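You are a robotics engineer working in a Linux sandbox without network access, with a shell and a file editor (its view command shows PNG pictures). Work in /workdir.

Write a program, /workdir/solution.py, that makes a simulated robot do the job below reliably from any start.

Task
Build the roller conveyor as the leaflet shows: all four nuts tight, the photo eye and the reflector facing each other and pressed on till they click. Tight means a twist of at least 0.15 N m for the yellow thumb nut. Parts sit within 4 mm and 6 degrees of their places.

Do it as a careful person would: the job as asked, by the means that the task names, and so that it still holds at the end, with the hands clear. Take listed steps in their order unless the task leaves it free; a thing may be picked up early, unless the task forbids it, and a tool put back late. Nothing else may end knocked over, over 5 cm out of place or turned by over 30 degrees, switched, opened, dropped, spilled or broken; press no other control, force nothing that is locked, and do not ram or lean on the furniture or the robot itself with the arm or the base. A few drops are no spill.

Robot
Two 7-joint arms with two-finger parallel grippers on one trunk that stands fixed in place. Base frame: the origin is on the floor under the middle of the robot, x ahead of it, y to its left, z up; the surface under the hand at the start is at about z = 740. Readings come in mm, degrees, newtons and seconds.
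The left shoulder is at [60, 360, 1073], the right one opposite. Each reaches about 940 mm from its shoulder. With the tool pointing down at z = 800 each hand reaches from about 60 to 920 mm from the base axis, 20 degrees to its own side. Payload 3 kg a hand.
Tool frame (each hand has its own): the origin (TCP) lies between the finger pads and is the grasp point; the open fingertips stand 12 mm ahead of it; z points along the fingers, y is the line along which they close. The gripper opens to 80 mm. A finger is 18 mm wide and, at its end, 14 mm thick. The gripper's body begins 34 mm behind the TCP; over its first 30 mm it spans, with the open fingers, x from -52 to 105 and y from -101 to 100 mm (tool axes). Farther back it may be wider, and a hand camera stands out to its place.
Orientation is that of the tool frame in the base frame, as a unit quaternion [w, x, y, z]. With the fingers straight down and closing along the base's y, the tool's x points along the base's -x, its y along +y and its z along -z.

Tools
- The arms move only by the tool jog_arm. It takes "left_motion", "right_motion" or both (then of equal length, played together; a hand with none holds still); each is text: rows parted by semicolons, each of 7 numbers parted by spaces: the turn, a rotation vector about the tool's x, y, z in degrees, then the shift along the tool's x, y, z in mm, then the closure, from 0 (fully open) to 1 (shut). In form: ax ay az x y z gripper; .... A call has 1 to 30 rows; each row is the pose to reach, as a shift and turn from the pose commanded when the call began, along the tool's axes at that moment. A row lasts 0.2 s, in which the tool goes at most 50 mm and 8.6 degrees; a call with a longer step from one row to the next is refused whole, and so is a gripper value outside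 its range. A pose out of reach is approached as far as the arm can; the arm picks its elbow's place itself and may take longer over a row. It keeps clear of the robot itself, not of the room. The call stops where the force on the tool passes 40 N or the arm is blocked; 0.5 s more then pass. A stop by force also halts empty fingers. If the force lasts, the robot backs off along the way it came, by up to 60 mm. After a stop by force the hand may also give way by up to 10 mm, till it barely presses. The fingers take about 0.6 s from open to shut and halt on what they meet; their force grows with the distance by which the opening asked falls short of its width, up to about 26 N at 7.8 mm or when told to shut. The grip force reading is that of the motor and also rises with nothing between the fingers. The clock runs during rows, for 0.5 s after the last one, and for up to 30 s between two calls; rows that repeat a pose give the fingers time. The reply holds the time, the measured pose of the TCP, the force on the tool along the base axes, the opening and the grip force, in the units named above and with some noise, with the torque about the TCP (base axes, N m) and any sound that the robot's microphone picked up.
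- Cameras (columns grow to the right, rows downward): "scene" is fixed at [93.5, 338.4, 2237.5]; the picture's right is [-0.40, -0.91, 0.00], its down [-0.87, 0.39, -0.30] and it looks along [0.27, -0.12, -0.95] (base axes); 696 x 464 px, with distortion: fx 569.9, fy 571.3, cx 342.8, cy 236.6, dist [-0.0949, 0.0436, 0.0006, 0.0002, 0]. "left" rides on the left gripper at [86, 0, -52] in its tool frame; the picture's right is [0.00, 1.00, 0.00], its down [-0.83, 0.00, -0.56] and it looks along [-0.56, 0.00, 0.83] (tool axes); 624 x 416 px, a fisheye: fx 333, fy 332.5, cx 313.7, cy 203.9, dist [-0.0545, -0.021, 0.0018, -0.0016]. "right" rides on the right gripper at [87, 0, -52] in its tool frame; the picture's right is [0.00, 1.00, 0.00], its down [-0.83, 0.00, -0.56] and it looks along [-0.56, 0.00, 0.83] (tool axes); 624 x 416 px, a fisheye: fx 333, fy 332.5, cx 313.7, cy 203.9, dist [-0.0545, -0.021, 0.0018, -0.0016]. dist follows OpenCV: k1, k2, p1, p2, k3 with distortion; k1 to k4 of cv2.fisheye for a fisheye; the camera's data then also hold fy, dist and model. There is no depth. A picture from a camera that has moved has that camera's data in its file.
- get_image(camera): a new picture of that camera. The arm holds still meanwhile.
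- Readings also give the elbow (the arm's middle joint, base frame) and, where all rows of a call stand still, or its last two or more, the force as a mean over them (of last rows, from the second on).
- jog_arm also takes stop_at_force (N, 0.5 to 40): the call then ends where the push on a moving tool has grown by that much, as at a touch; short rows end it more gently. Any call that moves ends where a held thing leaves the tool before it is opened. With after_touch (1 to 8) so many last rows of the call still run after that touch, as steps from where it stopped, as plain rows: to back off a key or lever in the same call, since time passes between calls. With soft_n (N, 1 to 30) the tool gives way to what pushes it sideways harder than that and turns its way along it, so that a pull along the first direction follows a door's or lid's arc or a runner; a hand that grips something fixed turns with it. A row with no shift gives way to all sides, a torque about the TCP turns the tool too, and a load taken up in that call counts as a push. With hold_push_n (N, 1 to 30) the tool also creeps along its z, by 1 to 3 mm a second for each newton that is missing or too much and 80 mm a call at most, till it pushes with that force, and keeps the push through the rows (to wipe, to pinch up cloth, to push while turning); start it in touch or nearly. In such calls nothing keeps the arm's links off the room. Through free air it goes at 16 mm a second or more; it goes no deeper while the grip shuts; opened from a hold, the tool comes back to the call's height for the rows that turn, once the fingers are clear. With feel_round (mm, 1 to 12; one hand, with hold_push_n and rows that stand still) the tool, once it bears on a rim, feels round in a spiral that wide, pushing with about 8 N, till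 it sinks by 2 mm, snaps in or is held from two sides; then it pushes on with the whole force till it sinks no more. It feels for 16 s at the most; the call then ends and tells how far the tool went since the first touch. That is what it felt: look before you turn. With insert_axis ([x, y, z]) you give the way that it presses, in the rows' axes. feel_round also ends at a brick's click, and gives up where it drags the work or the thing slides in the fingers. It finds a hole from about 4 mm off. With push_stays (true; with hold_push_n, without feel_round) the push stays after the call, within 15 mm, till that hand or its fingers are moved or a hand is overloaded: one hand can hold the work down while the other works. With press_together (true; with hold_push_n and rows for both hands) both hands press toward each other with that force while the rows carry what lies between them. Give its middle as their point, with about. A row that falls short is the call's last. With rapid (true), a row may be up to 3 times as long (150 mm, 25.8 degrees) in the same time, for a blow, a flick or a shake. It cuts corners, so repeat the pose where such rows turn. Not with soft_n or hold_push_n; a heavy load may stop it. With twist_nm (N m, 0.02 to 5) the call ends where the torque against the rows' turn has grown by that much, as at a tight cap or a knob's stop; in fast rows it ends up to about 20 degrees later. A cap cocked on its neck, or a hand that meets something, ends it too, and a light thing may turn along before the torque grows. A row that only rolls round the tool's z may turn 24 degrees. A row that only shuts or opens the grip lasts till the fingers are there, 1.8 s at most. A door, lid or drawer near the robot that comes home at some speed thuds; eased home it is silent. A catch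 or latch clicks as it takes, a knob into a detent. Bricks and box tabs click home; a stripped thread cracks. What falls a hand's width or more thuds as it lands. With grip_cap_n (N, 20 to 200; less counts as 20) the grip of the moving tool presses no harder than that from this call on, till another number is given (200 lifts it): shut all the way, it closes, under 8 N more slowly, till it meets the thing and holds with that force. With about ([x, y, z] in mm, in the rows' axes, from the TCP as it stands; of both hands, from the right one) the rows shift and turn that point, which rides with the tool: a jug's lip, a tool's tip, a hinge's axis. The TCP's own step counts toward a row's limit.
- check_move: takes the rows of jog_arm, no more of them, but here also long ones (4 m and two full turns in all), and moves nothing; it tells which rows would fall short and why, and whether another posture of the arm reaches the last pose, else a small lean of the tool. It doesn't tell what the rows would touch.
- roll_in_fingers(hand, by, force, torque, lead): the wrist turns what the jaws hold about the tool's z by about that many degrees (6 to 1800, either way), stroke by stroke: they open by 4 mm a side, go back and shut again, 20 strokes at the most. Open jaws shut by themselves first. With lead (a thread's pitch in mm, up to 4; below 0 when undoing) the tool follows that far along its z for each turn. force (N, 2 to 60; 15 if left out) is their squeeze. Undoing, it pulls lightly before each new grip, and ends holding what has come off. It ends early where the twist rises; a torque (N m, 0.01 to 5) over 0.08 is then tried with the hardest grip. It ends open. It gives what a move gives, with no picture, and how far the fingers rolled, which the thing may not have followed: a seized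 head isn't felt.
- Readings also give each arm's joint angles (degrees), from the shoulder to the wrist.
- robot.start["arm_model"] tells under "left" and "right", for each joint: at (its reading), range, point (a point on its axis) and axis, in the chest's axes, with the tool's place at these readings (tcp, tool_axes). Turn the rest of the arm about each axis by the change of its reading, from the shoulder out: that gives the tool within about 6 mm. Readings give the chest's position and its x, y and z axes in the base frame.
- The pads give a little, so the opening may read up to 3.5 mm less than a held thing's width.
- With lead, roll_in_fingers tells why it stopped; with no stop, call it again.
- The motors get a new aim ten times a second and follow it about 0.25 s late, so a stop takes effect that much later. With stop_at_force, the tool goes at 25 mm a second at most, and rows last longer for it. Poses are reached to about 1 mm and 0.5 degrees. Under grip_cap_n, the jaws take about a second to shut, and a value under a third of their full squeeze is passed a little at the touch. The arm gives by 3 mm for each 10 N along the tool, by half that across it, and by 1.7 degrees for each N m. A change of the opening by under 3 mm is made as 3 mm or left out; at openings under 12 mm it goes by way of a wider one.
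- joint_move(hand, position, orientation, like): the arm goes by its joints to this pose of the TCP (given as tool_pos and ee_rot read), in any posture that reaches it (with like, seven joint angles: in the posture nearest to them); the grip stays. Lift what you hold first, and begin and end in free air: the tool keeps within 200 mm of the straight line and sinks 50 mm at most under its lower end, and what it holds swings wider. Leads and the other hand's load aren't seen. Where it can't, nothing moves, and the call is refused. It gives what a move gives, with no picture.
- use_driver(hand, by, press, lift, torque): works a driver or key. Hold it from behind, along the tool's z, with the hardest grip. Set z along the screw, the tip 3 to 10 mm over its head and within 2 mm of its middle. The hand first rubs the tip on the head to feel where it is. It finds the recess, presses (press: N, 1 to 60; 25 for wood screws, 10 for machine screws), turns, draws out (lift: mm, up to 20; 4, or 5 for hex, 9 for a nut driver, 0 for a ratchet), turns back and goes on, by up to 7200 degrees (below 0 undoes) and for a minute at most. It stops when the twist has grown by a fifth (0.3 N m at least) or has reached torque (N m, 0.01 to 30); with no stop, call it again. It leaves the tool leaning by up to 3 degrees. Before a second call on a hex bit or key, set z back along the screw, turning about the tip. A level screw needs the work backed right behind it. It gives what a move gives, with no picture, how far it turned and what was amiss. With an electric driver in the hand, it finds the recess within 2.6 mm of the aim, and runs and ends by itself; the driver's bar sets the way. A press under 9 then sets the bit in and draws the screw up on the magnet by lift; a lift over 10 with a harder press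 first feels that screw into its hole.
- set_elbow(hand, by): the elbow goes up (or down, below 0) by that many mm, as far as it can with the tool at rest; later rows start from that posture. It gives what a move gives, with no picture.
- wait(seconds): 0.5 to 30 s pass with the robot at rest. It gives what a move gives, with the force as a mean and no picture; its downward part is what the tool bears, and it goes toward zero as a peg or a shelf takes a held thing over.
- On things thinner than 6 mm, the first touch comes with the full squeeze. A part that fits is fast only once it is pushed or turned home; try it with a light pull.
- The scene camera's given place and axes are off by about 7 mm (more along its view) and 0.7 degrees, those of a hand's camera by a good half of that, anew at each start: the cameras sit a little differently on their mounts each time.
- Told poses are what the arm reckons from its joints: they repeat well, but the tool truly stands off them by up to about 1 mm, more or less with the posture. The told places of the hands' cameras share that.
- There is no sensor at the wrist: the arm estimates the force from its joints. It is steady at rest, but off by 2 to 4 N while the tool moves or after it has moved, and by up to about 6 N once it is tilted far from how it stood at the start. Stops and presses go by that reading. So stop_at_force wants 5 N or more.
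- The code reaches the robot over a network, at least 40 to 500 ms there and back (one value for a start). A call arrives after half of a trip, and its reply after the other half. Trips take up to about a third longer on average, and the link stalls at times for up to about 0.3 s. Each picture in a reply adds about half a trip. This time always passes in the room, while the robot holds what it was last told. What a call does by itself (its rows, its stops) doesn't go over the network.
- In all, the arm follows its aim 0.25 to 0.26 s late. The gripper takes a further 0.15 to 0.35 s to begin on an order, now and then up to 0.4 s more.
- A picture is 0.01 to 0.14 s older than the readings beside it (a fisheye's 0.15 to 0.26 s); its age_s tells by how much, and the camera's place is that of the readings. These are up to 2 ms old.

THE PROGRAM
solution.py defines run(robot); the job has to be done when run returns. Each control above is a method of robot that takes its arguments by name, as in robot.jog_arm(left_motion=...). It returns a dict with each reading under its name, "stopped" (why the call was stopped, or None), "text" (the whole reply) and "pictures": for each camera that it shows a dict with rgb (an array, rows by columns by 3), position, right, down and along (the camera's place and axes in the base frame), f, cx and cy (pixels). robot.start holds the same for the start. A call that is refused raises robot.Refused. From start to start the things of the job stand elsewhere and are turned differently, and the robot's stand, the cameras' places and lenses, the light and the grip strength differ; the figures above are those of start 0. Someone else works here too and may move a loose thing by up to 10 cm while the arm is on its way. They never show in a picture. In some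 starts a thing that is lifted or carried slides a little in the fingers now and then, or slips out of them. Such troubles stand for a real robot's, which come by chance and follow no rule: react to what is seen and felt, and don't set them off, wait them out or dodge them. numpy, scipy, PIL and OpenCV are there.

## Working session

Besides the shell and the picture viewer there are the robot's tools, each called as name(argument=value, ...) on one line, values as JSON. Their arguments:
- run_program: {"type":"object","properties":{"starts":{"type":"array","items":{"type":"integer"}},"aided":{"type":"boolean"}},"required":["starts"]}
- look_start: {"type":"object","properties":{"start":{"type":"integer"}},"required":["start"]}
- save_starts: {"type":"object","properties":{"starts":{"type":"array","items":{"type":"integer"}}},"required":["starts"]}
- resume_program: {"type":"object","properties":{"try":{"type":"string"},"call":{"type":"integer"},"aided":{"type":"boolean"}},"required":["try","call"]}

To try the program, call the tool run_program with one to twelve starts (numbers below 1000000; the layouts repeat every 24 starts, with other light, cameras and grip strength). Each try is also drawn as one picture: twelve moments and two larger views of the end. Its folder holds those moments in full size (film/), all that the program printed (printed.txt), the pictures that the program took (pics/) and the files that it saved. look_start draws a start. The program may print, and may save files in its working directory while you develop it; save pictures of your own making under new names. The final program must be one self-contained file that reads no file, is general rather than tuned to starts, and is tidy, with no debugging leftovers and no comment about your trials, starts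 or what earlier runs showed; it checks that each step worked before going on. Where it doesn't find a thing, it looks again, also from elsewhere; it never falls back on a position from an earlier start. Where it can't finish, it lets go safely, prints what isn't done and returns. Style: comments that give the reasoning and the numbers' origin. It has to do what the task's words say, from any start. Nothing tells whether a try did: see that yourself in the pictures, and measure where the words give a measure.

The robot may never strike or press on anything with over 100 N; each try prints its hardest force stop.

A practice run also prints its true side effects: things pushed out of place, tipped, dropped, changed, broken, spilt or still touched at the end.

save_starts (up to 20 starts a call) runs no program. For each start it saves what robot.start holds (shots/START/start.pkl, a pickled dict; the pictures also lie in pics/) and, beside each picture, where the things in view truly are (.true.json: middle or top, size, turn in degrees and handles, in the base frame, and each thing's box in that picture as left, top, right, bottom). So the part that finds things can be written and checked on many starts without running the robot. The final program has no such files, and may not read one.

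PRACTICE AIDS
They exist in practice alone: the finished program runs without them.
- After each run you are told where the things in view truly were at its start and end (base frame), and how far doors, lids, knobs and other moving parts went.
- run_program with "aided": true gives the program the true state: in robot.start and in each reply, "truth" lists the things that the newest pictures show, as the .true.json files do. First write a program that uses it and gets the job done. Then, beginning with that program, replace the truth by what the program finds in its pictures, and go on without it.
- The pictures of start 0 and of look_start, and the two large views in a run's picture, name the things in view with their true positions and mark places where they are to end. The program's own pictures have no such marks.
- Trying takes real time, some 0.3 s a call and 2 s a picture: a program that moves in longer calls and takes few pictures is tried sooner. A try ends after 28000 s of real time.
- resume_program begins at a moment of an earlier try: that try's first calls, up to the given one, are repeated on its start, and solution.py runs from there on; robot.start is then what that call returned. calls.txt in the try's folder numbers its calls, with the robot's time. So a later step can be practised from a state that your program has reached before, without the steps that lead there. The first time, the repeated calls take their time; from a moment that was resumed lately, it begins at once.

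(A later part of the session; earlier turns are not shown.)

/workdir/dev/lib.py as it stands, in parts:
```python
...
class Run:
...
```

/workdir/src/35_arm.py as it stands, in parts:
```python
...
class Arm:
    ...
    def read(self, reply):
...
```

run_program(starts=[37,38,39,40,41,42,43,44,45,46,47,48], aided=true)

```text
start 37: the program ran to its end; ended at 6575 s after 3396 calls; force stops 10, the hardest at 40 N; side effects: none; picture: runs/025_start37/film.png
truly, at the start (base frame, mm): grey roller middle [785.0, 321.0, 751.0], turned 8.0 degrees; grey roller middle [816.0, -499.0, 751.0], turned 100.0 degrees; grey roller middle [687.0, 374.0, 759.0], turned 4.0 degrees; grey roller middle [437.0, 320.0, 751.0], turned 10.0 degrees; grey roller middle [828.0, -342.0, 751.0], turned -32.0 degrees; blue roller middle [527.0, 356.0, 751.0], turned 122.0 degrees; grey roller middle [573.0, -399.0, 751.0], turned -104.0 degrees; blue roller middle [533.0, -181.0, 751.0], turned -97.0 degrees; white guide rail middle [445.0, 13.0, 748.0], turned 99.0 degrees; white guide rail middle [538.0, 58.0, 748.0], turned 93.0 degrees; red end stop middle [518.0, -280.0, 764.0], turned 162.0 degrees; yellow thumb nut middle [555.0, 468.0, 748.0], turned -67.0 degrees; yellow thumb nut middle [494.0, 243.0, 748.0], turned 143.0 degrees; yellow thumb nut middle [619.0, 411.0, 748.0], turned -38.0 degrees; yellow thumb nut middle [430.0, 221.0, 748.0], turned 17.0 degrees; black photo eye middle [591.0, -264.0, 752.0], turned -90.0 degrees
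truly, at the end (base frame, mm): grey roller middle [666.0, -74.0, 802.0], turned 90.0 degrees; grey roller middle [666.0, 155.0, 802.0], turned 90.0 degrees; grey roller middle [666.0, 116.0, 802.0], turned 90.0 degrees; grey roller middle [666.0, 78.0, 802.0], turned 90.0 degrees; grey roller middle [666.0, 3.0, 802.0], turned -90.0 degrees; blue roller middle [665.0, -34.0, 802.0], turned 90.0 degrees; grey roller middle [666.0, 40.0, 802.0], turned -90.0 degrees; blue roller middle [666.0, -112.0, 802.0], turned -90.0 degrees; white guide rail middle [717.0, 21.0, 818.0], turned 90.0 degrees; white guide rail middle [614.0, 22.0, 818.0], turned -90.0 degrees; red end stop middle [518.0, -280.0, 764.0], turned 162.0 degrees; yellow thumb nut middle [613.0, 136.0, 834.0], turned 156.0 degrees; yellow thumb nut middle [717.0, 136.0, 834.0], turned 67.0 degrees; yellow thumb nut middle [486.0, 142.0, 748.0], turned -126.0 degrees; yellow thumb nut middle [717.0, -92.0, 834.0], turned -1.0 degrees; black photo eye middle [591.0, -264.0, 752.0], turned -90.0 degrees
mounted 12 setbacks 25 ['a nut does not get tight', 'the thumb nut could not be mounted', 'a nut does not get tight'] |     raise GivenUp("a nut does not get tight") | <run_path>.GivenUp: a nut does not get tight | [3396 6574s] end cpu 270

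start 38: the program ran to its end; ended at 7661 s after 5496 calls; force stops 23, the hardest at 44 N; side effects: none; picture: runs/025_start38/film.png
truly, at the start (base frame, mm): grey roller middle [645.0, 435.0, 759.0], turned -90.0 degrees; grey roller middle [577.0, -420.0, 751.0], turned -78.0 degrees; grey roller middle [705.0, 286.0, 753.0], turned 0.0 degrees; grey roller middle [493.0, 301.0, 751.0], turned -1.0 degrees; grey roller middle [564.0, -337.0, 756.0], turned -92.0 degrees; blue roller middle [645.0, 391.0, 759.0], turned -90.0 degrees; grey roller middle [397.0, -308.0, 751.0], turned -64.0 degrees; blue roller middle [765.0, -327.0, 751.0], turned 10.0 degrees; white guide rail middle [426.0, 73.0, 748.0], turned -92.0 degrees; white guide rail middle [488.0, 72.0, 748.0], turned -83.0 degrees; red end stop middle [515.0, -241.0, 764.0], turned 38.0 degrees; yellow thumb nut middle [483.0, 433.0, 748.0], turned 24.0 degrees; yellow thumb nut middle [376.0, 143.0, 748.0], turned 2.0 degrees; yellow thumb nut middle [445.0, 345.0, 748.0], turned -27.0 degrees; yellow thumb nut middle [697.0, 533.0, 748.0], turned 164.0 degrees; black photo eye middle [447.0, -148.0, 752.0], turned 100.0 degrees
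truly, at the end (base frame, mm): grey roller middle [616.0, 128.0, 802.0], turned -90.0 degrees; grey roller middle [615.0, 90.0, 802.0], turned -90.0 degrees; grey roller middle [616.0, 205.0, 802.0], turned 90.0 degrees; grey roller middle [616.0, 52.0, 802.0], turned 90.0 degrees; grey roller middle [615.0, -23.0, 802.0], turned -90.0 degrees; blue roller middle [615.0, -62.0, 802.0], turned -90.0 degrees; grey roller middle [616.0, 166.0, 802.0], turned -90.0 degrees; blue roller middle [615.0, 14.0, 802.0], turned -90.0 degrees; white guide rail middle [667.0, 72.0, 818.0], turned -90.0 degrees; white guide rail middle [563.0, 72.0, 818.0], turned -90.0 degrees; red end stop middle [515.0, -241.0, 764.0], turned 38.0 degrees; yellow thumb nut middle [563.0, 186.0, 834.0], turned 165.0 degrees; yellow thumb nut middle [667.0, -42.0, 834.0], turned -128.0 degrees; yellow thumb nut middle [667.0, 186.0, 834.0], turned 88.0 degrees; roller cradle middle [645.0, 369.0, 746.0], turned -90.0 degrees; roller conveyor leaflet middle [903.0, 63.0, 873.0], turned -92.0 degrees
mounted 11 setbacks 48 ['the thumb nut could not be mounted', 'the thumb nut could not be mounted', 'a nut does not get tight'] |     raise GivenUp("a nut does not get tight") | <run_path>.GivenUp: a nut does not get tight | [5496 7661s] end cpu 369

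start 39: the program ran to its end; ended at 5273 s after 3251 calls; force stops 7, the hardest at 40 N; side effects: roll nut1 is still touched; picture: runs/025_start39/film.png
truly, at the start (base frame, mm): grey roller middle [885.0, 285.0, 751.0], turned 39.0 degrees; grey roller middle [552.0, -285.0, 751.0], turned -56.0 degrees; grey roller middle [773.0, 498.0, 751.0], turned -154.0 degrees; grey roller middle [668.0, 449.0, 751.0], turned 134.0 degrees; grey roller middle [540.0, -426.0, 751.0], turned 89.0 degrees; blue roller middle [564.0, 323.0, 751.0], turned 92.0 degrees; grey roller middle [883.0, -305.0, 751.0], turned 88.0 degrees; blue roller middle [795.0, -135.0, 751.0], turned -23.0 degrees; white guide rail middle [468.0, -39.0, 748.0], turned 93.0 degrees; white guide rail middle [550.0, 19.0, 748.0], turned -94.0 degrees; red end stop middle [458.0, -314.0, 764.0], turned 174.0 degrees; yellow thumb nut middle [456.0, 190.0, 748.0], turned 73.0 degrees; yellow thumb nut middle [471.0, 262.0, 748.0], turned -47.0 degrees; yellow thumb nut middle [533.0, 244.0, 748.0], turned -72.0 degrees; yellow thumb nut middle [803.0, 143.0, 748.0], turned 93.0 degrees; black photo eye middle [725.0, -471.0, 752.0], turned -134.0 degrees
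truly, at the end (base frame, mm): grey roller middle [666.0, 155.0, 802.0], turned 90.0 degrees; grey roller middle [666.0, 2.0, 802.0], turned -90.0 degrees; grey roller middle [666.0, 40.0, 802.0], turned -90.0 degrees; grey roller middle [666.0, 116.0, 802.0], turned 90.0 degrees; grey roller middle [666.0, -74.0, 802.0], turned 90.0 degrees; blue roller middle [665.0, -34.0, 802.0], turned 90.0 degrees; grey roller middle [666.0, 78.0, 802.0], turned -90.0 degrees; blue roller middle [795.0, -135.0, 751.0], turned -23.0 degrees; white guide rail middle [718.0, 22.0, 818.0], turned 90.0 degrees; white guide rail middle [613.0, 22.0, 818.0], turned -90.0 degrees; red end stop middle [458.0, -314.0, 764.0], turned 174.0 degrees; yellow thumb nut middle [717.0, -92.0, 834.0], turned 44.0 degrees; yellow thumb nut middle [718.0, -94.0, 891.0], turned -54.0 degrees; yellow thumb nut middle [717.0, 136.0, 834.0], turned -131.0 degrees; yellow thumb nut middle [441.0, 231.0, 748.0], turned -8.0 degrees; black photo eye middle [725.0, -471.0, 752.0], turned -134.0 degrees
mounted 10 setbacks 23 ['no blue roller can be reached', 'a nut does not get tight', 'the thumb nut could not be mounted'] |     raise GivenUp(f"the {kind.name} could not be mounted") | <run_path>.GivenUp: the thumb nut could not be mounted | [3251 5273s] end cpu 235

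start 40: the program ran to its end; ended at 1847 s after 954 calls; force stops 0; side effects: none; picture: runs/025_start40/film.png
truly, at the start (base frame, mm): grey roller middle [727.0, 425.0, 751.0], turned 152.0 degrees; grey roller middle [695.0, -315.0, 759.0], turned -95.0 degrees; grey roller middle [641.0, 240.0, 759.0], turned -95.0 degrees; grey roller middle [637.0, 196.0, 759.0], turned -95.0 degrees; grey roller middle [482.0, -264.0, 751.0], turned -26.0 degrees; blue roller middle [412.0, 265.0, 751.0], turned -177.0 degrees; grey roller middle [490.0, -480.0, 751.0], turned -158.0 degrees; blue roller middle [636.0, -268.0, 756.0], turned -91.0 degrees; white guide rail middle [425.0, -45.0, 748.0], turned -90.0 degrees; white guide rail middle [511.0, -27.0, 748.0], turned -89.0 degrees; red end stop middle [486.0, -369.0, 764.0], turned -82.0 degrees; yellow thumb nut middle [734.0, -135.0, 748.0], turned 157.0 degrees; yellow thumb nut middle [819.0, 295.0, 748.0], turned 79.0 degrees; yellow thumb nut middle [449.0, 152.0, 748.0], turned -27.0 degrees; yellow thumb nut middle [739.0, 17.0, 748.0], turned -116.0 degrees; black photo eye middle [384.0, -246.0, 752.0], turned 60.0 degrees
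truly, at the end (base frame, mm): grey roller middle [616.0, -10.0, 802.0], turned -90.0 degrees; grey roller middle [616.0, 28.0, 802.0], turned -90.0 degrees; grey roller middle [616.0, 66.0, 802.0], turned -90.0 degrees; grey roller middle [616.0, 105.0, 802.0], turned -90.0 degrees; grey roller middle [616.0, -47.0, 802.0], turned -90.0 degrees; blue roller middle [615.0, -162.0, 802.0], turned -90.0 degrees; grey roller middle [616.0, -124.0, 802.0], turned 90.0 degrees; blue roller middle [616.0, -84.0, 802.0], turned -90.0 degrees; white guide rail middle [667.0, -28.0, 818.0], turned -90.0 degrees; white guide rail middle [562.0, -28.0, 818.0], turned -90.0 degrees; red end stop middle [436.0, 61.0, 764.0], turned 0.0 degrees; yellow thumb nut middle [563.0, 86.0, 840.0], turned -21.0 degrees; yellow thumb nut middle [667.0, 86.0, 834.0], turned -65.0 degrees; yellow thumb nut middle [667.0, -142.0, 834.0], turned -175.0 degrees; black photo eye middle [384.0, -246.0, 752.0], turned 60.0 degrees; orange reflector middle [435.0, -45.0, 752.0], turned -60.0 degrees
mounted 12 setbacks 5 ['a nut does not get tight', 'a nut does not get tight', 'no thumb nut can be reached'] |     raise GivenUp(f"no {kind.name} can be reached") | <run_path>.GivenUp: no thumb nut can be reached | [954 1847s] end cpu 108

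start 41: the program ran to its end; ended at 2049 s after 868 calls; force stops 0; side effects: none; picture: runs/025_start41/film.png
truly, at the start (base frame, mm): grey roller middle [483.0, 443.0, 751.0], turned -35.0 degrees; grey roller middle [427.0, -374.0, 751.0], turned 66.0 degrees; grey roller middle [686.0, 476.0, 751.0], turned -96.0 degrees; grey roller middle [684.0, 213.0, 751.0], turned -64.0 degrees; grey roller middle [729.0, -344.0, 753.0], turned -91.0 degrees; blue roller middle [819.0, 367.0, 751.0], turned 2.0 degrees; grey roller middle [761.0, -172.0, 751.0], turned 179.0 degrees; blue roller middle [737.0, -439.0, 751.0], turned 158.0 degrees; white guide rail middle [425.0, 5.0, 748.0], turned -90.0 degrees; white guide rail middle [492.0, 153.0, 748.0], turned -88.0 degrees; red end stop middle [472.0, -232.0, 764.0], turned 165.0 degrees; yellow thumb nut middle [372.0, -148.0, 748.0], turned 132.0 degrees; yellow thumb nut middle [424.0, 215.0, 748.0], turned -87.0 degrees; yellow thumb nut middle [412.0, 357.0, 748.0], turned 173.0 degrees; yellow thumb nut middle [380.0, 159.0, 748.0], turned -63.0 degrees; black photo eye middle [638.0, -191.0, 752.0], turned 177.0 degrees
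truly, at the end (base frame, mm): grey roller middle [616.0, 41.0, 802.0], turned -90.0 degrees; grey roller middle [615.0, 155.0, 802.0], turned 90.0 degrees; grey roller middle [616.0, 3.0, 802.0], turned -90.0 degrees; grey roller middle [615.0, 78.0, 802.0], turned 90.0 degrees; grey roller middle [616.0, -74.0, 802.0], turned -90.0 degrees; blue roller middle [616.0, -112.0, 802.0], turned 90.0 degrees; grey roller middle [616.0, 116.0, 802.0], turned 90.0 degrees; blue roller middle [616.0, -34.0, 802.0], turned 90.0 degrees; white guide rail middle [668.0, 22.0, 818.0], turned -90.0 degrees; white guide rail middle [563.0, 22.0, 818.0], turned -90.0 degrees; red end stop middle [472.0, -232.0, 764.0], turned 165.0 degrees; yellow thumb nut middle [667.0, 136.0, 834.0], turned 93.0 degrees; yellow thumb nut middle [667.0, -92.0, 834.0], turned -132.0 degrees; yellow thumb nut middle [412.0, 357.0, 748.0], turned 173.0 degrees; yellow thumb nut middle [563.0, 136.0, 834.0], turned -108.0 degrees; black photo eye middle [638.0, -191.0, 752.0], turned 177.0 degrees
mounted 13 setbacks 1 ['a nut does not get tight', 'a nut does not get tight', 'a nut does not get tight'] |     raise GivenUp("a nut does not get tight") | <run_path>.GivenUp: a nut does not get tight | [868 2048s] end cpu 56

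start 42: the program ran to its end; ended at 4177 s after 2633 calls; force stops 14, the hardest at 44 N; side effects: none; picture: runs/025_start42/film.png
truly, at the start (base frame, mm): grey roller middle [748.0, 413.0, 751.0], turned -104.0 degrees; grey roller middle [785.0, -310.0, 758.0], turned 91.0 degrees; grey roller middle [808.0, 186.0, 753.0], turned 167.0 degrees; grey roller middle [530.0, 324.0, 751.0], turned 115.0 degrees; grey roller middle [532.0, -345.0, 751.0], turned -167.0 degrees; blue roller middle [745.0, 291.0, 759.0], turned -90.0 degrees; grey roller middle [873.0, -475.0, 751.0], turned 68.0 degrees; blue roller middle [716.0, -418.0, 751.0], turned -33.0 degrees; white guide rail middle [521.0, -75.0, 748.0], turned -92.0 degrees; white guide rail middle [575.0, -75.0, 748.0], turned 96.0 degrees; red end stop middle [633.0, -293.0, 764.0], turned -81.0 degrees; yellow thumb nut middle [584.0, 122.0, 748.0], turned -7.0 degrees; yellow thumb nut middle [611.0, 189.0, 748.0], turned 163.0 degrees; yellow thumb nut middle [505.0, 164.0, 748.0], turned -29.0 degrees; yellow thumb nut middle [474.0, -21.0, 748.0], turned -20.0 degrees; black photo eye middle [757.0, -556.0, 752.0], turned 102.0 degrees
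truly, at the end (base frame, mm): grey roller middle [716.0, -48.0, 802.0], turned -90.0 degrees; grey roller middle [716.0, 66.0, 802.0], turned 90.0 degrees; grey roller middle [715.0, 106.0, 802.0], turned -90.0 degrees; grey roller middle [715.0, -10.0, 802.0], turned 90.0 degrees; grey roller middle [716.0, -123.0, 802.0], turned 90.0 degrees; blue roller middle [714.0, -162.0, 802.0], turned 90.0 degrees; grey roller middle [716.0, 28.0, 802.0], turned 90.0 degrees; blue roller middle [716.0, -84.0, 802.0], turned -90.0 degrees; white guide rail middle [768.0, -28.0, 818.0], turned -90.0 degrees; white guide rail middle [663.0, -28.0, 818.0], turned 90.0 degrees; red end stop middle [633.0, -293.0, 764.0], turned -81.0 degrees; yellow thumb nut middle [663.0, -142.0, 840.0], turned -89.0 degrees; yellow thumb nut middle [663.0, 86.0, 834.0], turned 163.0 degrees; yellow thumb nut middle [767.0, -142.0, 834.0], turned -48.0 degrees; yellow thumb nut middle [767.0, 86.0, 834.0], turned -53.0 degrees; black photo eye middle [757.0, -556.0, 752.0], turned 102.0 degrees
mounted 12 setbacks 29 ['a nut does not get tight', 'the thumb nut could not be mounted', 'no thumb nut can be reached'] |     raise GivenUp(f"no {kind.name} can be reached") | <run_path>.GivenUp: no thumb nut can be reached | [2633 4177s] end cpu 186

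start 43: the program ran to its end; ended at 1928 s after 945 calls; force stops 0; side effects: none; picture: runs/025_start43/film.png
truly, at the start (base frame, mm): grey roller middle [552.0, 439.0, 751.0], turned -109.0 degrees; grey roller middle [440.0, -389.0, 751.0], turned 169.0 degrees; grey roller middle [470.0, 207.0, 751.0], turned 139.0 degrees; grey roller middle [701.0, 161.0, 751.0], turned -88.0 degrees; grey roller middle [710.0, -307.0, 759.0], turned -96.0 degrees; blue roller middle [667.0, 298.0, 759.0], turned -87.0 degrees; grey roller middle [604.0, -496.0, 751.0], turned 79.0 degrees; blue roller middle [624.0, -547.0, 751.0], turned -61.0 degrees; white guide rail middle [441.0, -116.0, 748.0], turned 98.0 degrees; white guide rail middle [530.0, -21.0, 748.0], turned -90.0 degrees; red end stop middle [531.0, -270.0, 764.0], turned 17.0 degrees; yellow thumb nut middle [779.0, -40.0, 748.0], turned 88.0 degrees; yellow thumb nut middle [509.0, 314.0, 748.0], turned -91.0 degrees; yellow thumb nut middle [795.0, 206.0, 748.0], turned 175.0 degrees; yellow thumb nut middle [458.0, 296.0, 748.0], turned -25.0 degrees; black photo eye middle [598.0, -359.0, 752.0], turned -66.0 degrees
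truly, at the end (base frame, mm): grey roller middle [665.0, -9.0, 802.0], turned -90.0 degrees; grey roller middle [665.0, 28.0, 802.0], turned 90.0 degrees; grey roller middle [665.0, -124.0, 802.0], turned 90.0 degrees; grey roller middle [666.0, 105.0, 802.0], turned -90.0 degrees; grey roller middle [666.0, 68.0, 802.0], turned -90.0 degrees; blue roller middle [665.0, -84.0, 802.0], turned -90.0 degrees; grey roller middle [665.0, -48.0, 802.0], turned 90.0 degrees; blue roller middle [665.0, -162.0, 802.0], turned 90.0 degrees; white guide rail middle [717.0, -28.0, 818.0], turned 90.0 degrees; white guide rail middle [613.0, -27.0, 818.0], turned -90.0 degrees; red end stop middle [665.0, -196.0, 811.0], turned -90.0 degrees; yellow thumb nut middle [779.0, -40.0, 748.0], turned 88.0 degrees; yellow thumb nut middle [717.0, -142.0, 834.0], turned -158.0 degrees; yellow thumb nut middle [717.0, 86.0, 834.0], turned 121.0 degrees; yellow thumb nut middle [613.0, 86.0, 834.0], turned -83.0 degrees; black photo eye middle [582.0, -85.0, 837.0], turned -90.0 degrees
mounted 16 setbacks 0 ['a nut does not get tight', 'no thumb nut can be reached'] | [945 1928s] end cpu 86

start 44: the program ran to its end; ended at 7578 s after 5254 calls; force stops 35, the hardest at 43 N; side effects: none; picture: runs/025_start44/film.png
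truly, at the start (base frame, mm): grey roller middle [526.0, 429.0, 751.0], turned -86.0 degrees; grey roller middle [550.0, -524.0, 751.0], turned -102.0 degrees; grey roller middle [584.0, 244.0, 759.0], turned -91.0 degrees; grey roller middle [780.0, 326.0, 751.0], turned 45.0 degrees; grey roller middle [597.0, -273.0, 759.0], turned -86.0 degrees; blue roller middle [435.0, 172.0, 751.0], turned -168.0 degrees; grey roller middle [804.0, -270.0, 751.0], turned -9.0 degrees; blue roller middle [472.0, -413.0, 751.0], turned 1.0 degrees; white guide rail middle [320.0, 7.0, 748.0], turned -92.0 degrees; white guide rail middle [395.0, -114.0, 748.0], turned -88.0 degrees; red end stop middle [480.0, -267.0, 764.0], turned 28.0 degrees; yellow thumb nut middle [364.0, 195.0, 748.0], turned -8.0 degrees; yellow thumb nut middle [628.0, 433.0, 748.0], turned -83.0 degrees; yellow thumb nut middle [354.0, 293.0, 748.0], turned -78.0 degrees; yellow thumb nut middle [434.0, 287.0, 748.0], turned -66.0 degrees; black photo eye middle [352.0, -461.0, 752.0], turned 76.0 degrees
truly, at the end (base frame, mm): grey roller middle [566.0, -123.0, 802.0], turned -90.0 degrees; grey roller middle [566.0, 67.0, 802.0], turned -90.0 degrees; grey roller middle [566.0, 28.0, 802.0], turned -90.0 degrees; grey roller middle [565.0, -10.0, 802.0], turned 90.0 degrees; grey roller middle [566.0, 105.0, 802.0], turned -90.0 degrees; blue roller middle [566.0, -85.0, 802.0], turned 90.0 degrees; grey roller middle [566.0, -48.0, 802.0], turned -90.0 degrees; blue roller middle [565.0, -161.0, 802.0], turned -91.0 degrees; white guide rail middle [617.0, -29.0, 818.0], turned -90.0 degrees; white guide rail middle [513.0, -29.0, 818.0], turned -90.0 degrees; red end stop middle [480.0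, -267.0, 764.0], turned 28.0 degrees; yellow thumb nut middle [617.0, 86.0, 834.0], turned -18.0 degrees; yellow thumb nut middle [513.0, 86.0, 834.0], turned -16.0 degrees; yellow thumb nut middle [617.0, -142.0, 834.0], turned 164.0 degrees; yellow thumb nut middle [790.0, -270.0, 748.0], turned -130.0 degrees; black photo eye middle [352.0, -461.0, 752.0], turned 76.0 degrees
mounted 11 setbacks 50 ['the thumb nut could not be mounted', 'the thumb nut could not be mounted', 'a nut does not get tight'] |     raise GivenUp("a nut does not get tight") | <run_path>.GivenUp: a nut does not get tight | [5254 7578s] end cpu 485

start 45: the program ran to its end; ended at 3248 s after 2521 calls; force stops 1, the hardest at 40 N; side effects: none; picture: runs/025_start45/film.png
truly, at the start (base frame, mm): grey roller middle [510.0, 422.0, 751.0], turned -137.0 degrees; grey roller middle [439.0, -188.0, 751.0], turned 4.0 degrees; grey roller middle [635.0, 154.0, 751.0], turned -101.0 degrees; grey roller middle [655.0, 251.0, 759.0], turned -12.0 degrees; grey roller middle [380.0, -357.0, 751.0], turned -1.0 degrees; blue roller middle [505.0, 185.0, 751.0], turned 141.0 degrees; grey roller middle [760.0, -499.0, 751.0], turned -117.0 degrees; blue roller middle [618.0, -242.0, 751.0], turned 95.0 degrees; white guide rail middle [387.0, -77.0, 748.0], turned 89.0 degrees; white guide rail middle [488.0, -40.0, 748.0], turned -92.0 degrees; red end stop middle [494.0, -332.0, 764.0], turned -101.0 degrees; yellow thumb nut middle [857.0, 152.0, 748.0], turned 20.0 degrees; yellow thumb nut middle [381.0, 146.0, 748.0], turned -72.0 degrees; yellow thumb nut middle [411.0, 213.0, 748.0], turned 169.0 degrees; yellow thumb nut middle [646.0, 399.0, 748.0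], turned -133.0 degrees; black photo eye middle [452.0, -408.0, 752.0], turned -5.0 degrees
truly, at the end (base frame, mm): grey roller middle [510.0, 426.0, 751.0], turned -146.0 degrees; grey roller middle [616.0, -9.0, 802.0], turned -90.0 degrees; grey roller middle [615.0, -123.0, 802.0], turned -90.0 degrees; grey roller middle [829.0, 252.0, 762.0], turned -157.0 degrees; grey roller middle [836.0, 207.0, 751.0], turned -63.0 degrees; blue roller middle [615.0, -84.0, 802.0], turned 90.0 degrees; grey roller middle [616.0, -47.0, 802.0], turned -90.0 degrees; blue roller middle [616.0, -162.0, 802.0], turned -90.0 degrees; white guide rail middle [387.0, -77.0, 748.0], turned 89.0 degrees; white guide rail middle [526.0, 330.0, 748.0], turned -120.0 degrees; red end stop middle [494.0, -332.0, 764.0], turned -101.0 degrees; yellow thumb nut middle [857.0, 152.0, 748.0], turned 20.0 degrees; yellow thumb nut middle [381.0, 146.0, 748.0], turned -72.0 degrees; yellow thumb nut middle [411.0, 213.0, 748.0], turned 169.0 degrees; yellow thumb nut middle [646.0, 399.0, 748.0], turned -133.0 degrees; black photo eye middle [452.0, -408.0, 752.0], turned -5.0 degrees
mounted 4 setbacks 27 ['the grey roller could not be mounted', 'no grey roller can be reached', 'no grey roller can be reached'] |     raise GivenUp(f"no {kind.name} can be reached") | <run_path>.GivenUp: no grey roller can be reached | [2521 3248s] end cpu 341

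start 46: the program ran to its end; ended at 12887 s after 7887 calls; force stops 50, the hardest at 44 N; side effects: roll nut3 is still touched; picture: runs/025_start46/film.png
truly, at the start (base frame, mm): grey roller middle [512.0, 377.0, 751.0], turned 171.0 degrees; grey roller middle [694.0, -458.0, 751.0], turned 72.0 degrees; grey roller middle [500.0, 66.0, 751.0], turned -177.0 degrees; grey roller middle [669.0, 233.0, 759.0], turned -102.0 degrees; grey roller middle [603.0, -289.0, 751.0], turned 24.0 degrees; blue roller middle [787.0, 450.0, 751.0], turned -76.0 degrees; grey roller middle [739.0, -365.0, 759.0], turned -85.0 degrees; blue roller middle [817.0, -289.0, 751.0], turned 80.0 degrees; white guide rail middle [423.0, -17.0, 748.0], turned -92.0 degrees; white guide rail middle [462.0, 111.0, 748.0], turned -91.0 degrees; red end stop middle [487.0, -248.0, 764.0], turned 117.0 degrees; yellow thumb nut middle [528.0, 256.0, 748.0], turned -30.0 degrees; yellow thumb nut middle [401.0, 272.0, 748.0], turned 137.0 degrees; yellow thumb nut middle [506.0, -80.0, 748.0], turned -178.0 degrees; yellow thumb nut middle [393.0, 164.0, 748.0], turned 57.0 degrees; black photo eye middle [369.0, -126.0, 752.0], turned 79.0 degrees
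truly, at the end (base frame, mm): grey roller middle [616.0, 41.0, 802.0], turned -90.0 degrees; grey roller middle [616.0, 2.0, 802.0], turned 90.0 degrees; grey roller middle [616.0, 154.0, 802.0], turned -90.0 degrees; grey roller middle [615.0, 116.0, 802.0], turned 90.0 degrees; grey roller middle [616.0, -73.0, 802.0], turned -90.0 degrees; blue roller middle [615.0, -35.0, 802.0], turned -90.0 degrees; grey roller middle [616.0, 80.0, 802.0], turned -90.0 degrees; blue roller middle [616.0, -111.0, 802.0], turned 90.0 degrees; white guide rail middle [668.0, 22.0, 818.0], turned -90.0 degrees; white guide rail middle [564.0, 22.0, 818.0], turned 90.0 degrees; red end stop middle [487.0, -248.0, 764.0], turned 117.0 degrees; yellow thumb nut middle [667.0, 136.0, 834.0], turned -49.0 degrees; yellow thumb nut middle [667.0, -92.0, 834.0], turned 159.0 degrees; yellow thumb nut middle [563.0, 136.0, 834.0], turned -92.0 degrees; yellow thumb nut middle [563.0, 133.0, 892.0], turned 126.0 degrees; black photo eye middle [369.0, -126.0, 752.0], turned 79.0 degrees
mounted 10 setbacks 71 ['the thumb nut could not be mounted', 'the thumb nut could not be mounted', 'the thumb nut could not be mounted'] |     raise GivenUp(f"the {kind.name} could not be mounted") | <run_path>.GivenUp: the thumb nut could not be mounted | [7887 12887s] end cpu 749

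start 47: the program ran to its end; ended at 6793 s after 3766 calls; force stops 15, the hardest at 43 N; side effects: none; picture: runs/025_start47/film.png
truly, at the start (base frame, mm): grey roller middle [641.0, 365.0, 759.0], turned -122.0 degrees; grey roller middle [624.0, -237.0, 759.0], turned -67.0 degrees; grey roller middle [594.0, 343.0, 759.0], turned -124.0 degrees; grey roller middle [569.0, 306.0, 759.0], turned -124.0 degrees; grey roller middle [474.0, -167.0, 751.0], turned 132.0 degrees; blue roller middle [704.0, 519.0, 751.0], turned -97.0 degrees; grey roller middle [513.0, -430.0, 751.0], turned 160.0 degrees; blue roller middle [669.0, -414.0, 751.0], turned -43.0 degrees; white guide rail middle [386.0, 172.0, 748.0], turned -90.0 degrees; white guide rail middle [436.0, 44.0, 748.0], turned -97.0 degrees; red end stop middle [356.0, -174.0, 764.0], turned -155.0 degrees; yellow thumb nut middle [377.0, -33.0, 748.0], turned -72.0 degrees; yellow thumb nut middle [431.0, 287.0, 748.0], turned -95.0 degrees; yellow thumb nut middle [334.0, 298.0, 748.0], turned -67.0 degrees; yellow thumb nut middle [450.0, 440.0, 748.0], turned 42.0 degrees; black photo eye middle [393.0, -291.0, 752.0], turned -41.0 degrees
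truly, at the end (base frame, mm): grey roller middle [565.0, -24.0, 802.0], turned -90.0 degrees; grey roller middle [566.0, 128.0, 802.0], turned -90.0 degrees; grey roller middle [566.0, 166.0, 802.0], turned -90.0 degrees; grey roller middle [565.0, 205.0, 802.0], turned -90.0 degrees; grey roller middle [566.0, 53.0, 802.0], turned 90.0 degrees; blue roller middle [565.0, 15.0, 802.0], turned -90.0 degrees; grey roller middle [565.0, 90.0, 802.0], turned -90.0 degrees; blue roller middle [565.0, -62.0, 802.0], turned -90.0 degrees; white guide rail middle [617.0, 71.0, 818.0], turned -90.0 degrees; white guide rail middle [436.0, 44.0, 748.0], turned -97.0 degrees; red end stop middle [356.0, -174.0, 764.0], turned -155.0 degrees; yellow thumb nut middle [476.0, -199.0, 748.0], turned -12.0 degrees; yellow thumb nut middle [617.0, -42.0, 834.0], turned -122.0 degrees; yellow thumb nut middle [355.0, 68.0, 748.0], turned -162.0 degrees; yellow thumb nut middle [617.0, 186.0, 834.0], turned -43.0 degrees; black photo eye middle [393.0, -291.0, 752.0], turned -41.0 degrees
mounted 10 setbacks 61 ['the guide rail could not be mounted', 'the thumb nut could not be mounted', 'a nut does not get tight'] |     raise GivenUp("a nut does not get tight") | <run_path>.GivenUp: a nut does not get tight | [3766 6792s] end cpu 398

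start 48: the program ran to its end; ended at 4739 s after 2750 calls; force stops 11, the hardest at 42 N; side effects: none; picture: runs/025_start48/film.png
truly, at the start (base frame, mm): grey roller middle [755.0, 474.0, 751.0], turned 166.0 degrees; grey roller middle [534.0, -408.0, 751.0], turned 158.0 degrees; grey roller middle [626.0, 326.0, 759.0], turned -90.0 degrees; grey roller middle [541.0, 482.0, 751.0], turned -25.0 degrees; grey roller middle [597.0, -150.0, 759.0], turned -88.0 degrees; blue roller middle [595.0, 391.0, 759.0], turned -90.0 degrees; grey roller middle [480.0, -199.0, 751.0], turned -143.0 degrees; blue roller middle [761.0, -308.0, 751.0], turned 16.0 degrees; white guide rail middle [319.0, 144.0, 748.0], turned -91.0 degrees; white guide rail middle [437.0, 62.0, 748.0], turned -92.0 degrees; red end stop middle [397.0, -172.0, 764.0], turned -176.0 degrees; yellow thumb nut middle [471.0, 257.0, 748.0], turned 10.0 degrees; yellow thumb nut middle [394.0, 300.0, 748.0], turned -38.0 degrees; yellow thumb nut middle [431.0, 448.0, 748.0], turned 47.0 degrees; yellow thumb nut middle [373.0, 177.0, 748.0], turned -38.0 degrees; black photo eye middle [329.0, -81.0, 752.0], turned 20.0 degrees
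truly, at the end (base frame, mm): grey roller middle [566.0, -23.0, 802.0], turned -90.0 degrees; grey roller middle [566.0, 52.0, 802.0], turned 90.0 degrees; grey roller middle [566.0, 166.0, 802.0], turned -90.0 degrees; grey roller middle [566.0, 129.0, 802.0], turned 90.0 degrees; grey roller middle [566.0, 205.0, 802.0], turned 90.0 degrees; blue roller middle [566.0, -61.0, 802.0], turned -90.0 degrees; grey roller middle [566.0, 92.0, 802.0], turned 90.0 degrees; blue roller middle [565.0, 14.0, 802.0], turned -90.0 degrees; white guide rail middle [618.0, 71.0, 818.0], turned -90.0 degrees; white guide rail middle [513.0, 73.0, 818.0], turned -90.0 degrees; red end stop middle [397.0, -172.0, 764.0], turned -176.0 degrees; yellow thumb nut middle [617.0, -42.0, 834.0], turned -89.0 degrees; yellow thumb nut middle [513.0, 186.0, 834.0], turned -98.0 degrees; yellow thumb nut middle [386.0, 26.0, 748.0], turned -21.0 degrees; yellow thumb nut middle [617.0, 186.0, 834.0], turned -53.0 degrees; black photo eye middle [329.0, -81.0, 752.0], turned 20.0 degrees
mounted 12 setbacks 24 ['the thumb nut could not be mounted', 'a nut does not get tight', 'a nut does not get tight'] |     raise GivenUp("a nut does not get tight") | <run_path>.GivenUp: a nut does not get tight | [2750 4738s] end cpu 145
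```

```bash
cd /workdir; grep -h -e thread -e twist -e tight -e roll_in runs/025_start41/log.txt | cut -c1-130 | head -40; echo; cat runs/025_start*/log.txt | grep -e Trying | sed 's/[0-9.]\+/N/g' | cut -c1-150 | sort | uniq -c | sort -rn
```

```text
[426 660s]   thread True [0.4 0.3 5.7] F [0.5 0.6 1.8]
[429 830s]   ! roll_in_fingers the twist at the wrist rose to the torque asked for
[440 846s]   twist -0.01 24.1 24.5
[449 857s]   twist 0.01 38.2 0.0
[450 870s]   ! roll_in_fingers the twist at the wrist rose to the torque asked for
[461 886s]   twist -0.06 24.1 25.0
[470 898s]   twist -0.06 38.2 0.1
[471 910s]   ! roll_in_fingers the twist at the wrist rose to the torque asked for
[482 926s]   twist 0.01 24.1 25.0
[491 938s]   twist -0.01 38.2 0.1
[492 950s]   ! roll_in_fingers the twist at the wrist rose to the torque asked for
[503 966s]   twist 0.08 24.1 25.0
[512 978s]   twist 0.04 38.2 0.1
[513 1028s]   ! roll_in_fingers the twist at the wrist rose to the torque asked for
[524 1044s]   twist 0.16 24.1 25.0
[533 1056s]   twist 0.01 38.2 0.1
[534 1080s]   ! roll_in_fingers the twist at the wrist rose to the torque asked for
[545 1096s]   twist 0.06 24.1 25.2
[554 1108s]   twist 0.01 38.0 0.2
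[554 1108s]   tight False (668,136,843)
[559 1113s] GIVEN UP a nut does not get tight
[582 1151s]   thread True [-0.  -0.2  5.8] F [-1.9  0.9  0. ]
[585 1309s]   ! roll_in_fingers the twist at the wrist rose to the torque asked for
[596 1325s]   twist 0.00 24.1 24.9
[605 1337s]   twist -0.11 38.0 0.0
[606 1349s]   ! roll_in_fingers the twist at the wrist rose to the torque asked for
[617 1365s]   twist -0.05 24.1 25.7
[626 1377s]   twist -0.03 38.0 0.1
[627 1405s]   ! roll_in_fingers the twist at the wrist rose to the torque asked for
[638 1422s]   twist 0.02 24.1 25.1
[647 1434s]   twist -0.10 38.0 0.2
[659 1490s]   twist 0.09 24.1 24.7
[668 1502s]   twist 0.00 38.2 0.0
[669 1518s]   ! roll_in_fingers the twist at the wrist rose to the torque asked for
[680 1534s]   twist 0.02 24.1 25.1
[689 1546s]   twist -0.05 38.0 0.1
[690 1558s]   ! roll_in_fingers the twist at the wrist rose to the torque asked for
[701 1574s]   twist 0.05 24.1 25.3
[710 1586s]   twist -0.07 38.0 0.1
[710 1586s]   tight False (668,-92,842)

    130 Trying again: the thumb nut does not go into its seat
     64 Trying again: the left arm was stopped: stopped in row N (left hand): the force on the tool passed its limit at N N (the readings are from after the s
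     62 Trying again: the right arm was stopped: stopped in row N (right hand): the force on the tool passed its limit at N N (the readings are from after the
     25 Trying again: the guide rail does not lie as it did
     18 Trying again: the thumb nut does not lie as it did
     16 Trying again: the grey roller does not go into its seat
     12 Trying again: the left fingers met something on their way down
      9 Trying again: the right arm was stopped: stopped in row N (right hand): the held thing left the tool; the commanded pose is now the measured one
      9 Trying again: the left arm was stopped: stopped in row N (left hand): the held thing left the tool; the commanded pose is now the measured one
      5 Trying again: the grey roller does not lie as it did
      4 Trying again: the guide rail is not in the fingers as it should be
      2 Trying again: the fingers closed to N mm and not on the grey roller
      2 Trying again: something lies where the grey roller was to go
      1 Trying again: there is no room to push the grey roller
      1 Trying again: the right arm was stopped: stopped in row N (right hand): the arm was blocked (forearm on something outside); the commanded pose is now 
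      1 Trying again: the right arm was stopped: stopped (right hand): the held thing left the tool; the commanded pose is now the measured one
      1 Trying again: the left arm was stopped: stopped (left hand): the held thing left the tool; the commanded pose is now the measured one
      1 Trying again: the grey roller does not sit in its place
      1 Trying again: something lies where the thumb nut was to go
```

```bash
cd /workdir; cat > dev/q.py <<'EOF'
exec(open('/workdir/dev/lib.py').read())
R=Run('025_start41')
for a,b in ((429,449),(513,533),(585,605)):
    print([ (R.replies[n][0][0],R.replies[n][2]['right_moment'][2]) for n in range(a,b+1)])
EOF
python dev/q.py; for s in 48 37; do grep -n -A22 -m1 "thread False" runs/025_start$s/log.txt | cut -c1-150; echo; done
```

```text
[('r', -0.16), ('j', -0.15), ('j', -0.16), ('j', -0.15), ('w', -0.15), ('w', -0.16), ('w', -0.17), ('w', -0.15), ('w', -0.16), ('w', -0.15), ('w', -0.16), ('w', -0.16), ('j', -0.16), ('w', -0.16), ('w', -0.15), ('w', -0.15), ('w', -0.16), ('w', -0.15), ('w', -0.14), ('w', -0.15), ('w', -0.15)]
[('r', -0.14), ('j', -0.14), ('j', -0.14), ('j', -0.13), ('w', -0.12), ('w', -0.12), ('w', -0.14), ('w', -0.14), ('w', -0.14), ('w', -0.16), ('w', -0.14), ('w', -0.13), ('j', -0.13), ('w', -0.13), ('w', -0.13), ('w', -0.12), ('w', -0.13), ('w', -0.13), ('w', -0.14), ('w', -0.13), ('w', -0.13)]
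[('r', -0.03), ('j', -0.07), ('j', -0.07), ('j', 0.23), ('w', 0.14), ('w', 0.07), ('w', 0.07), ('w', -0.12), ('w', 0.04), ('w', 0.03), ('w', -0.08), ('w', -0.14), ('j', -0.11), ('w', -0.11), ('w', -0.11), ('w', -0.12), ('w', -0.11), ('w', -0.12), ('w', -0.11), ('w', -0.12), ('w', -0.11)]
76:[447 723s]   thread False [-1.1  0.2  6.4] F [-3.1  0.2 -2.6]
77-[449 727s]   ! jog_arm stopped in row 8 (right hand): the held thing left the tool; the commanded pose is now the measured one
78-Trying again: the right arm was stopped: stopped in row 8 (right hand): the held thing left the tool; the commanded pose is now the measured one
79-[457 740s]   missing {'thumb nut': 1} cpu 73
80-[460 744s]   missing {'thumb nut': 1} cpu 74
81-[463 748s]   missing {'thumb nut': 1} cpu 75
82-[466 752s]   missing {'thumb nut': 1} cpu 75
83-[469 757s]   missing {'thumb nut': 1} cpu 76
84-[472 761s]   missing {'thumb nut': 1} cpu 77
85-[472 761s] PICK left thumb nut (470,256,748) -> (617,186,834) lean 0 cost 0.2 cpu 78
86-[489 788s]   load [0.4 0.  0.4] [ 0. -0. -0.]
87-[500 804s]   thread False [-1.2  0.2 20. ] F [-0.2  0.7 -1.2]
88-[504 811s]   load [-1.   0.  -2.1] [0. 0. 0.]
89-[509 820s]   thread False [-0.1 -0.4 20.6] F [ 0.3  0.9 -1.6]
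90-[513 827s]   load [ 0.3 -0.  -0.3] [ 0.  -0.2 -0. ]
91-[514 829s]   ! jog_arm stopped in row 5 (left hand): the force on the tool passed its limit at 40 N (the readings are from after the stop); the com
92-Trying again: the left arm was stopped: stopped in row 5 (left hand): the force on the tool passed its limit at 40 N (the readings are from after t
93-[514 829s]   put down at (385,55,748)
94-[519 836s]   load [ 0.2 -0.  -0.2] [-0.  -0.2 -0. ]
95-[531 854s]   refit tray (593,370,744) [ 1.6 -0.4 -0.1] 0.1
96-[531 854s] PICK left thumb nut (432,448,748) -> (617,186,834) lean 0 cost 0.4 cpu 80
97-[535 860s]   refit tray (595,370,744) [-2.1 -0.5  0. ] 0.0
98-[546 876s]   load [0.4 0.  0.4] [ 0. -0. -0.]

103:[657 1449s]   thread False [-0.7 -0.7  5.9] F [-4.6  0.3 -1.9]
104-[659 1452s]   ! jog_arm stopped in row 4 (right hand): the held thing left the tool; the commanded pose is now the measured one
105-Trying again: the right arm was stopped: stopped in row 4 (right hand): the held thing left the tool; the commanded pose is now the measured one
106-[666 1464s]   missing {'thumb nut': 1} cpu 69
107-[670 1474s]   missing {'thumb nut': 1} cpu 70
108-[673 1480s]   missing {'thumb nut': 1} cpu 70
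109-[676 1485s]   missing {'thumb nut': 1} cpu 72
110-[679 1491s]   missing {'thumb nut': 1} cpu 73
111-[682 1496s]   missing {'thumb nut': 1} cpu 74
112-[682 1496s] PICK left thumb nut (554,468,748) -> (717,-91,834) lean 0 cost 0.4 cpu 74
113-[688 1509s]   refit thumb nut (619,412,748) [-1.8  0.4 -0. ] 0.0
114-[701 1533s]   load [0.1 0.1 0.1] [-0.   0.1  0. ]
115-[712 1550s]   thread False [-1.5  0.6 19.9] F [-2.  -0.3 -0.2]
116-[716 1558s]   load [-0.8  0.1 -2.1] [ 0.  0. -0.]
117-[727 1575s]   thread False [-0.   1.3 22.9] F [-0.8 -0.5  0.9]
118-[731 1583s]   load [ 0.1 -0.  -0.3] [-0.  0. -0.]
119-[735 1592s]   thread False [-1.2  0.3 23.4] F [-0.8 -0.8  0.5]
120-[739 1600s]   load [ 0.2 -0.  -0.1] [-0.  0. -0.]
121-[750 1617s]   thread False [-1.   0.5 23.4] F [-2.1  0.   0.4]
122-[754 1625s]   load [ 0.2 -0.  -0.1] [-0.  0. -0.]
123-[765 1642s]   thread False [ 1.1 -0.8 24.7] F [-0.6 -0.9 -0.2]
124-[769 1650s]   load [ 0.2 -0.  -0.1] [-0.  0. -0.]
125-[780 1667s]   thread False [ 0.2  0.4 23.3] F [-0.6 -0.1  0.6]
```

```bash
cd /workdir; cat > dev/q.py <<'EOF'
exec(open('/workdir/dev/lib.py').read())
out=[];pull=[]
for s in range(37,49):
    R=Run(f'025_start{s}'); P=R.replies; first=True; row=[]
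    for n,(name,a,o) in enumerate(P):
        if name=='roll_in_fingers' and n+5<len(P) and P[n+4][0]=='wait' and isinstance(P[n+3][2],dict):
            h=a['hand']; m=[P[k][2][h+'_moment'][2] for k in (n+2,n+3,n+4,n+12)]
            row.append(round(m[1]-m[0],2))
        if name=='jog_arm' and 'hold_push_n' in a and n+1<len(P):
            h=[k for k in a if k.endswith('motion')][0][:-7]; z=[P[k][2][h+'_tool_pos'][2] for k in (n-1,n,n+1)]
            pull.append((s,n,round(z[1]-z[0],1),round(z[2]-z[1],1),bool(P[n+1][2]['stopped']),P[n+1][2][h+'_ft_force'][2],P[n][2][h+'_ft_force'][2]))
    print(s,P[1][2]['left_grasp_force'] if 0 else max(o['left_grasp_force'] for _,_,o in P if isinstance(o,dict) and 'left_grasp_force' in o),row[:22])
print([p for p in pull if p[3]<3][:45])
print(np.histogram([p[3] for p in pull],np.arange(-1,8,.5))[0])
EOF
python dev/q.py
```

```text
37 26.0 [0.42, 0.25, 0.24, 0.16, 0.53, 0.35, 0.06, 0.34, 0.21, 0.15, 0.46, 0.28]
38 42.0 [0.7, 0.28, 0.26, 0.45, 0.27, 0.31]
39 25.0 [0.34, 0.49, 0.34, 0.26, 0.25, 0.4]
40 26.8 [0.23, 0.11, 0.34, 0.46, 0.13, 0.28, 0.38, 0.27, 0.23, 0.31, 0.06, 0.31]
41 26.1 [0.07, 0.1, 0.32, 0.36, 0.46, 0.32, 0.3, 0.2, 0.46, 0.62, 0.35, 0.19, 0.43, 0.24, 0.19, 0.09, 0.02, 0.13]
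42 27.1 [0.28, 0.28, 0.24, 0.44, 0.4, 0.34, 0.12, 0.43, 0.04, 0.19, 0.18]
43 41.8 [0.61, 0.59, 0.39, 0.13, 0.16, 0.38, 0.28, 0.48, 0.63, 0.29, 0.71]
44 31.0 [0.09, 0.18, 0.27, 0.1, 0.35, -0.03]
45 41.0 []
46 25.1 []
47 44.9 [0.04, 0.35, 0.36, 0.36, 0.24, 0.39]
48 28.9 [0.03, 0.16, 0.22, 0.05, 0.34, 0.81, 0.34, 0.44, 0.46, 0.08, 0.58, 0.78]
[(37, 498, -1.8, 0.0, True, -0.1, 4.6), (37, 656, -0.2, 0.0, False, -1.9, 5.1), (37, 711, -0.3, 1.7, False, -0.2, 3.2), (37, 726, -0.2, 2.3, False, 0.9, 4.0), (37, 734, -0.3, 2.8, False, 0.5, 2.7), (37, 749, -0.2, 2.8, False, 0.4, 3.1), (37, 779, -0.1, 2.8, False, 0.6, 3.1), (37, 794, 0.2, 2.0, False, 0.3, 5.3), (37, 857, 0.0, 2.6, False, 0.5, 4.5), (37, 872, -0.1, 2.9, False, 0.2, 3.6), (37, 887, 0.0, 2.6, False, 0.7, 4.3), (37, 917, 0.0, 2.5, False, 0.7, 4.4), (37, 932, 0.0, 2.7, False, -0.1, 3.8), (37, 962, -0.1, 2.9, False, 1.1, 3.4), (37, 1008, 0.1, 1.7, False, -0.1, 4.9), (37, 1016, 0.3, 0.5, False, -1.7, 3.4), (37, 1031, 0.1, 2.6, False, 0.0, 3.1), (37, 1039, -0.1, 0.9, False, 0.4, 5.2), (37, 1048, 0.0, 1.8, False, -2.7, 5.1), (37, 1056, 0.0, 1.0, False, 0.7, 2.3), (37, 1071, 0.0, 1.8, False, -0.1, 5.6), (37, 1080, 0.0, 1.0, False, -1.3, 6.1), (37, 1128, -0.3, 2.7, False, 0.7, 3.9), (37, 1143, -0.4, 2.0, False, 0.0, 3.8), (37, 1158, 0.1, 1.6, False, -0.4, 2.7), (37, 1173, -0.2, 2.9, False, 0.3, 3.5), (37, 1181, -0.3, 2.7, False, -0.3, 4.7), (37, 1211, -0.2, 1.7, False, 0.6, 4.2), (37, 1226, -0.3, 2.2, False, 0.1, 5.6), (37, 1273, 0.0, 2.0, False, -0.3, 3.2), (37, 1281, 0.0, 1.2, False, -0.2, 3.1), (37, 1296, 0.0, 1.9, False, -1.0, 5.3), (37, 1304, -0.1, 0.6, False, -0.5, 4.3), (37, 1348, -0.1, 2.1, False, 0.2, 3.9), (37, 1363, 0.1, 2.1, False, 1.0, 4.9), (37, 1378, 0.0, 2.3, False, 0.6, 3.9), (37, 1393, 0.0, 1.6, False, 0.4, 3.7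), (37, 1408, -0.2, 1.8, False, -0.3, 2.3), (37, 1423, -0.3, 1.9, False, 1.1, 3.9), (37, 1438, -0.2, 2.0, False, -0.1, 4.0), (37, 1453, 0.1, 2.0, False, -0.6, 5.3), (37, 1500, -0.1, 1.0, False, -1.6, 4.1), (37, 1515, 0.1, 2.1, False, -0.5, 1.6), (37, 1530, 0.0, 0.8, False, -1.7, 4.8), (37, 1545, 0.1, 1.1, False, -0.6, 4.8)]
[  0  23 100 253 126 333 271 213 148  37   5   0   0   0   0   0   0]
```

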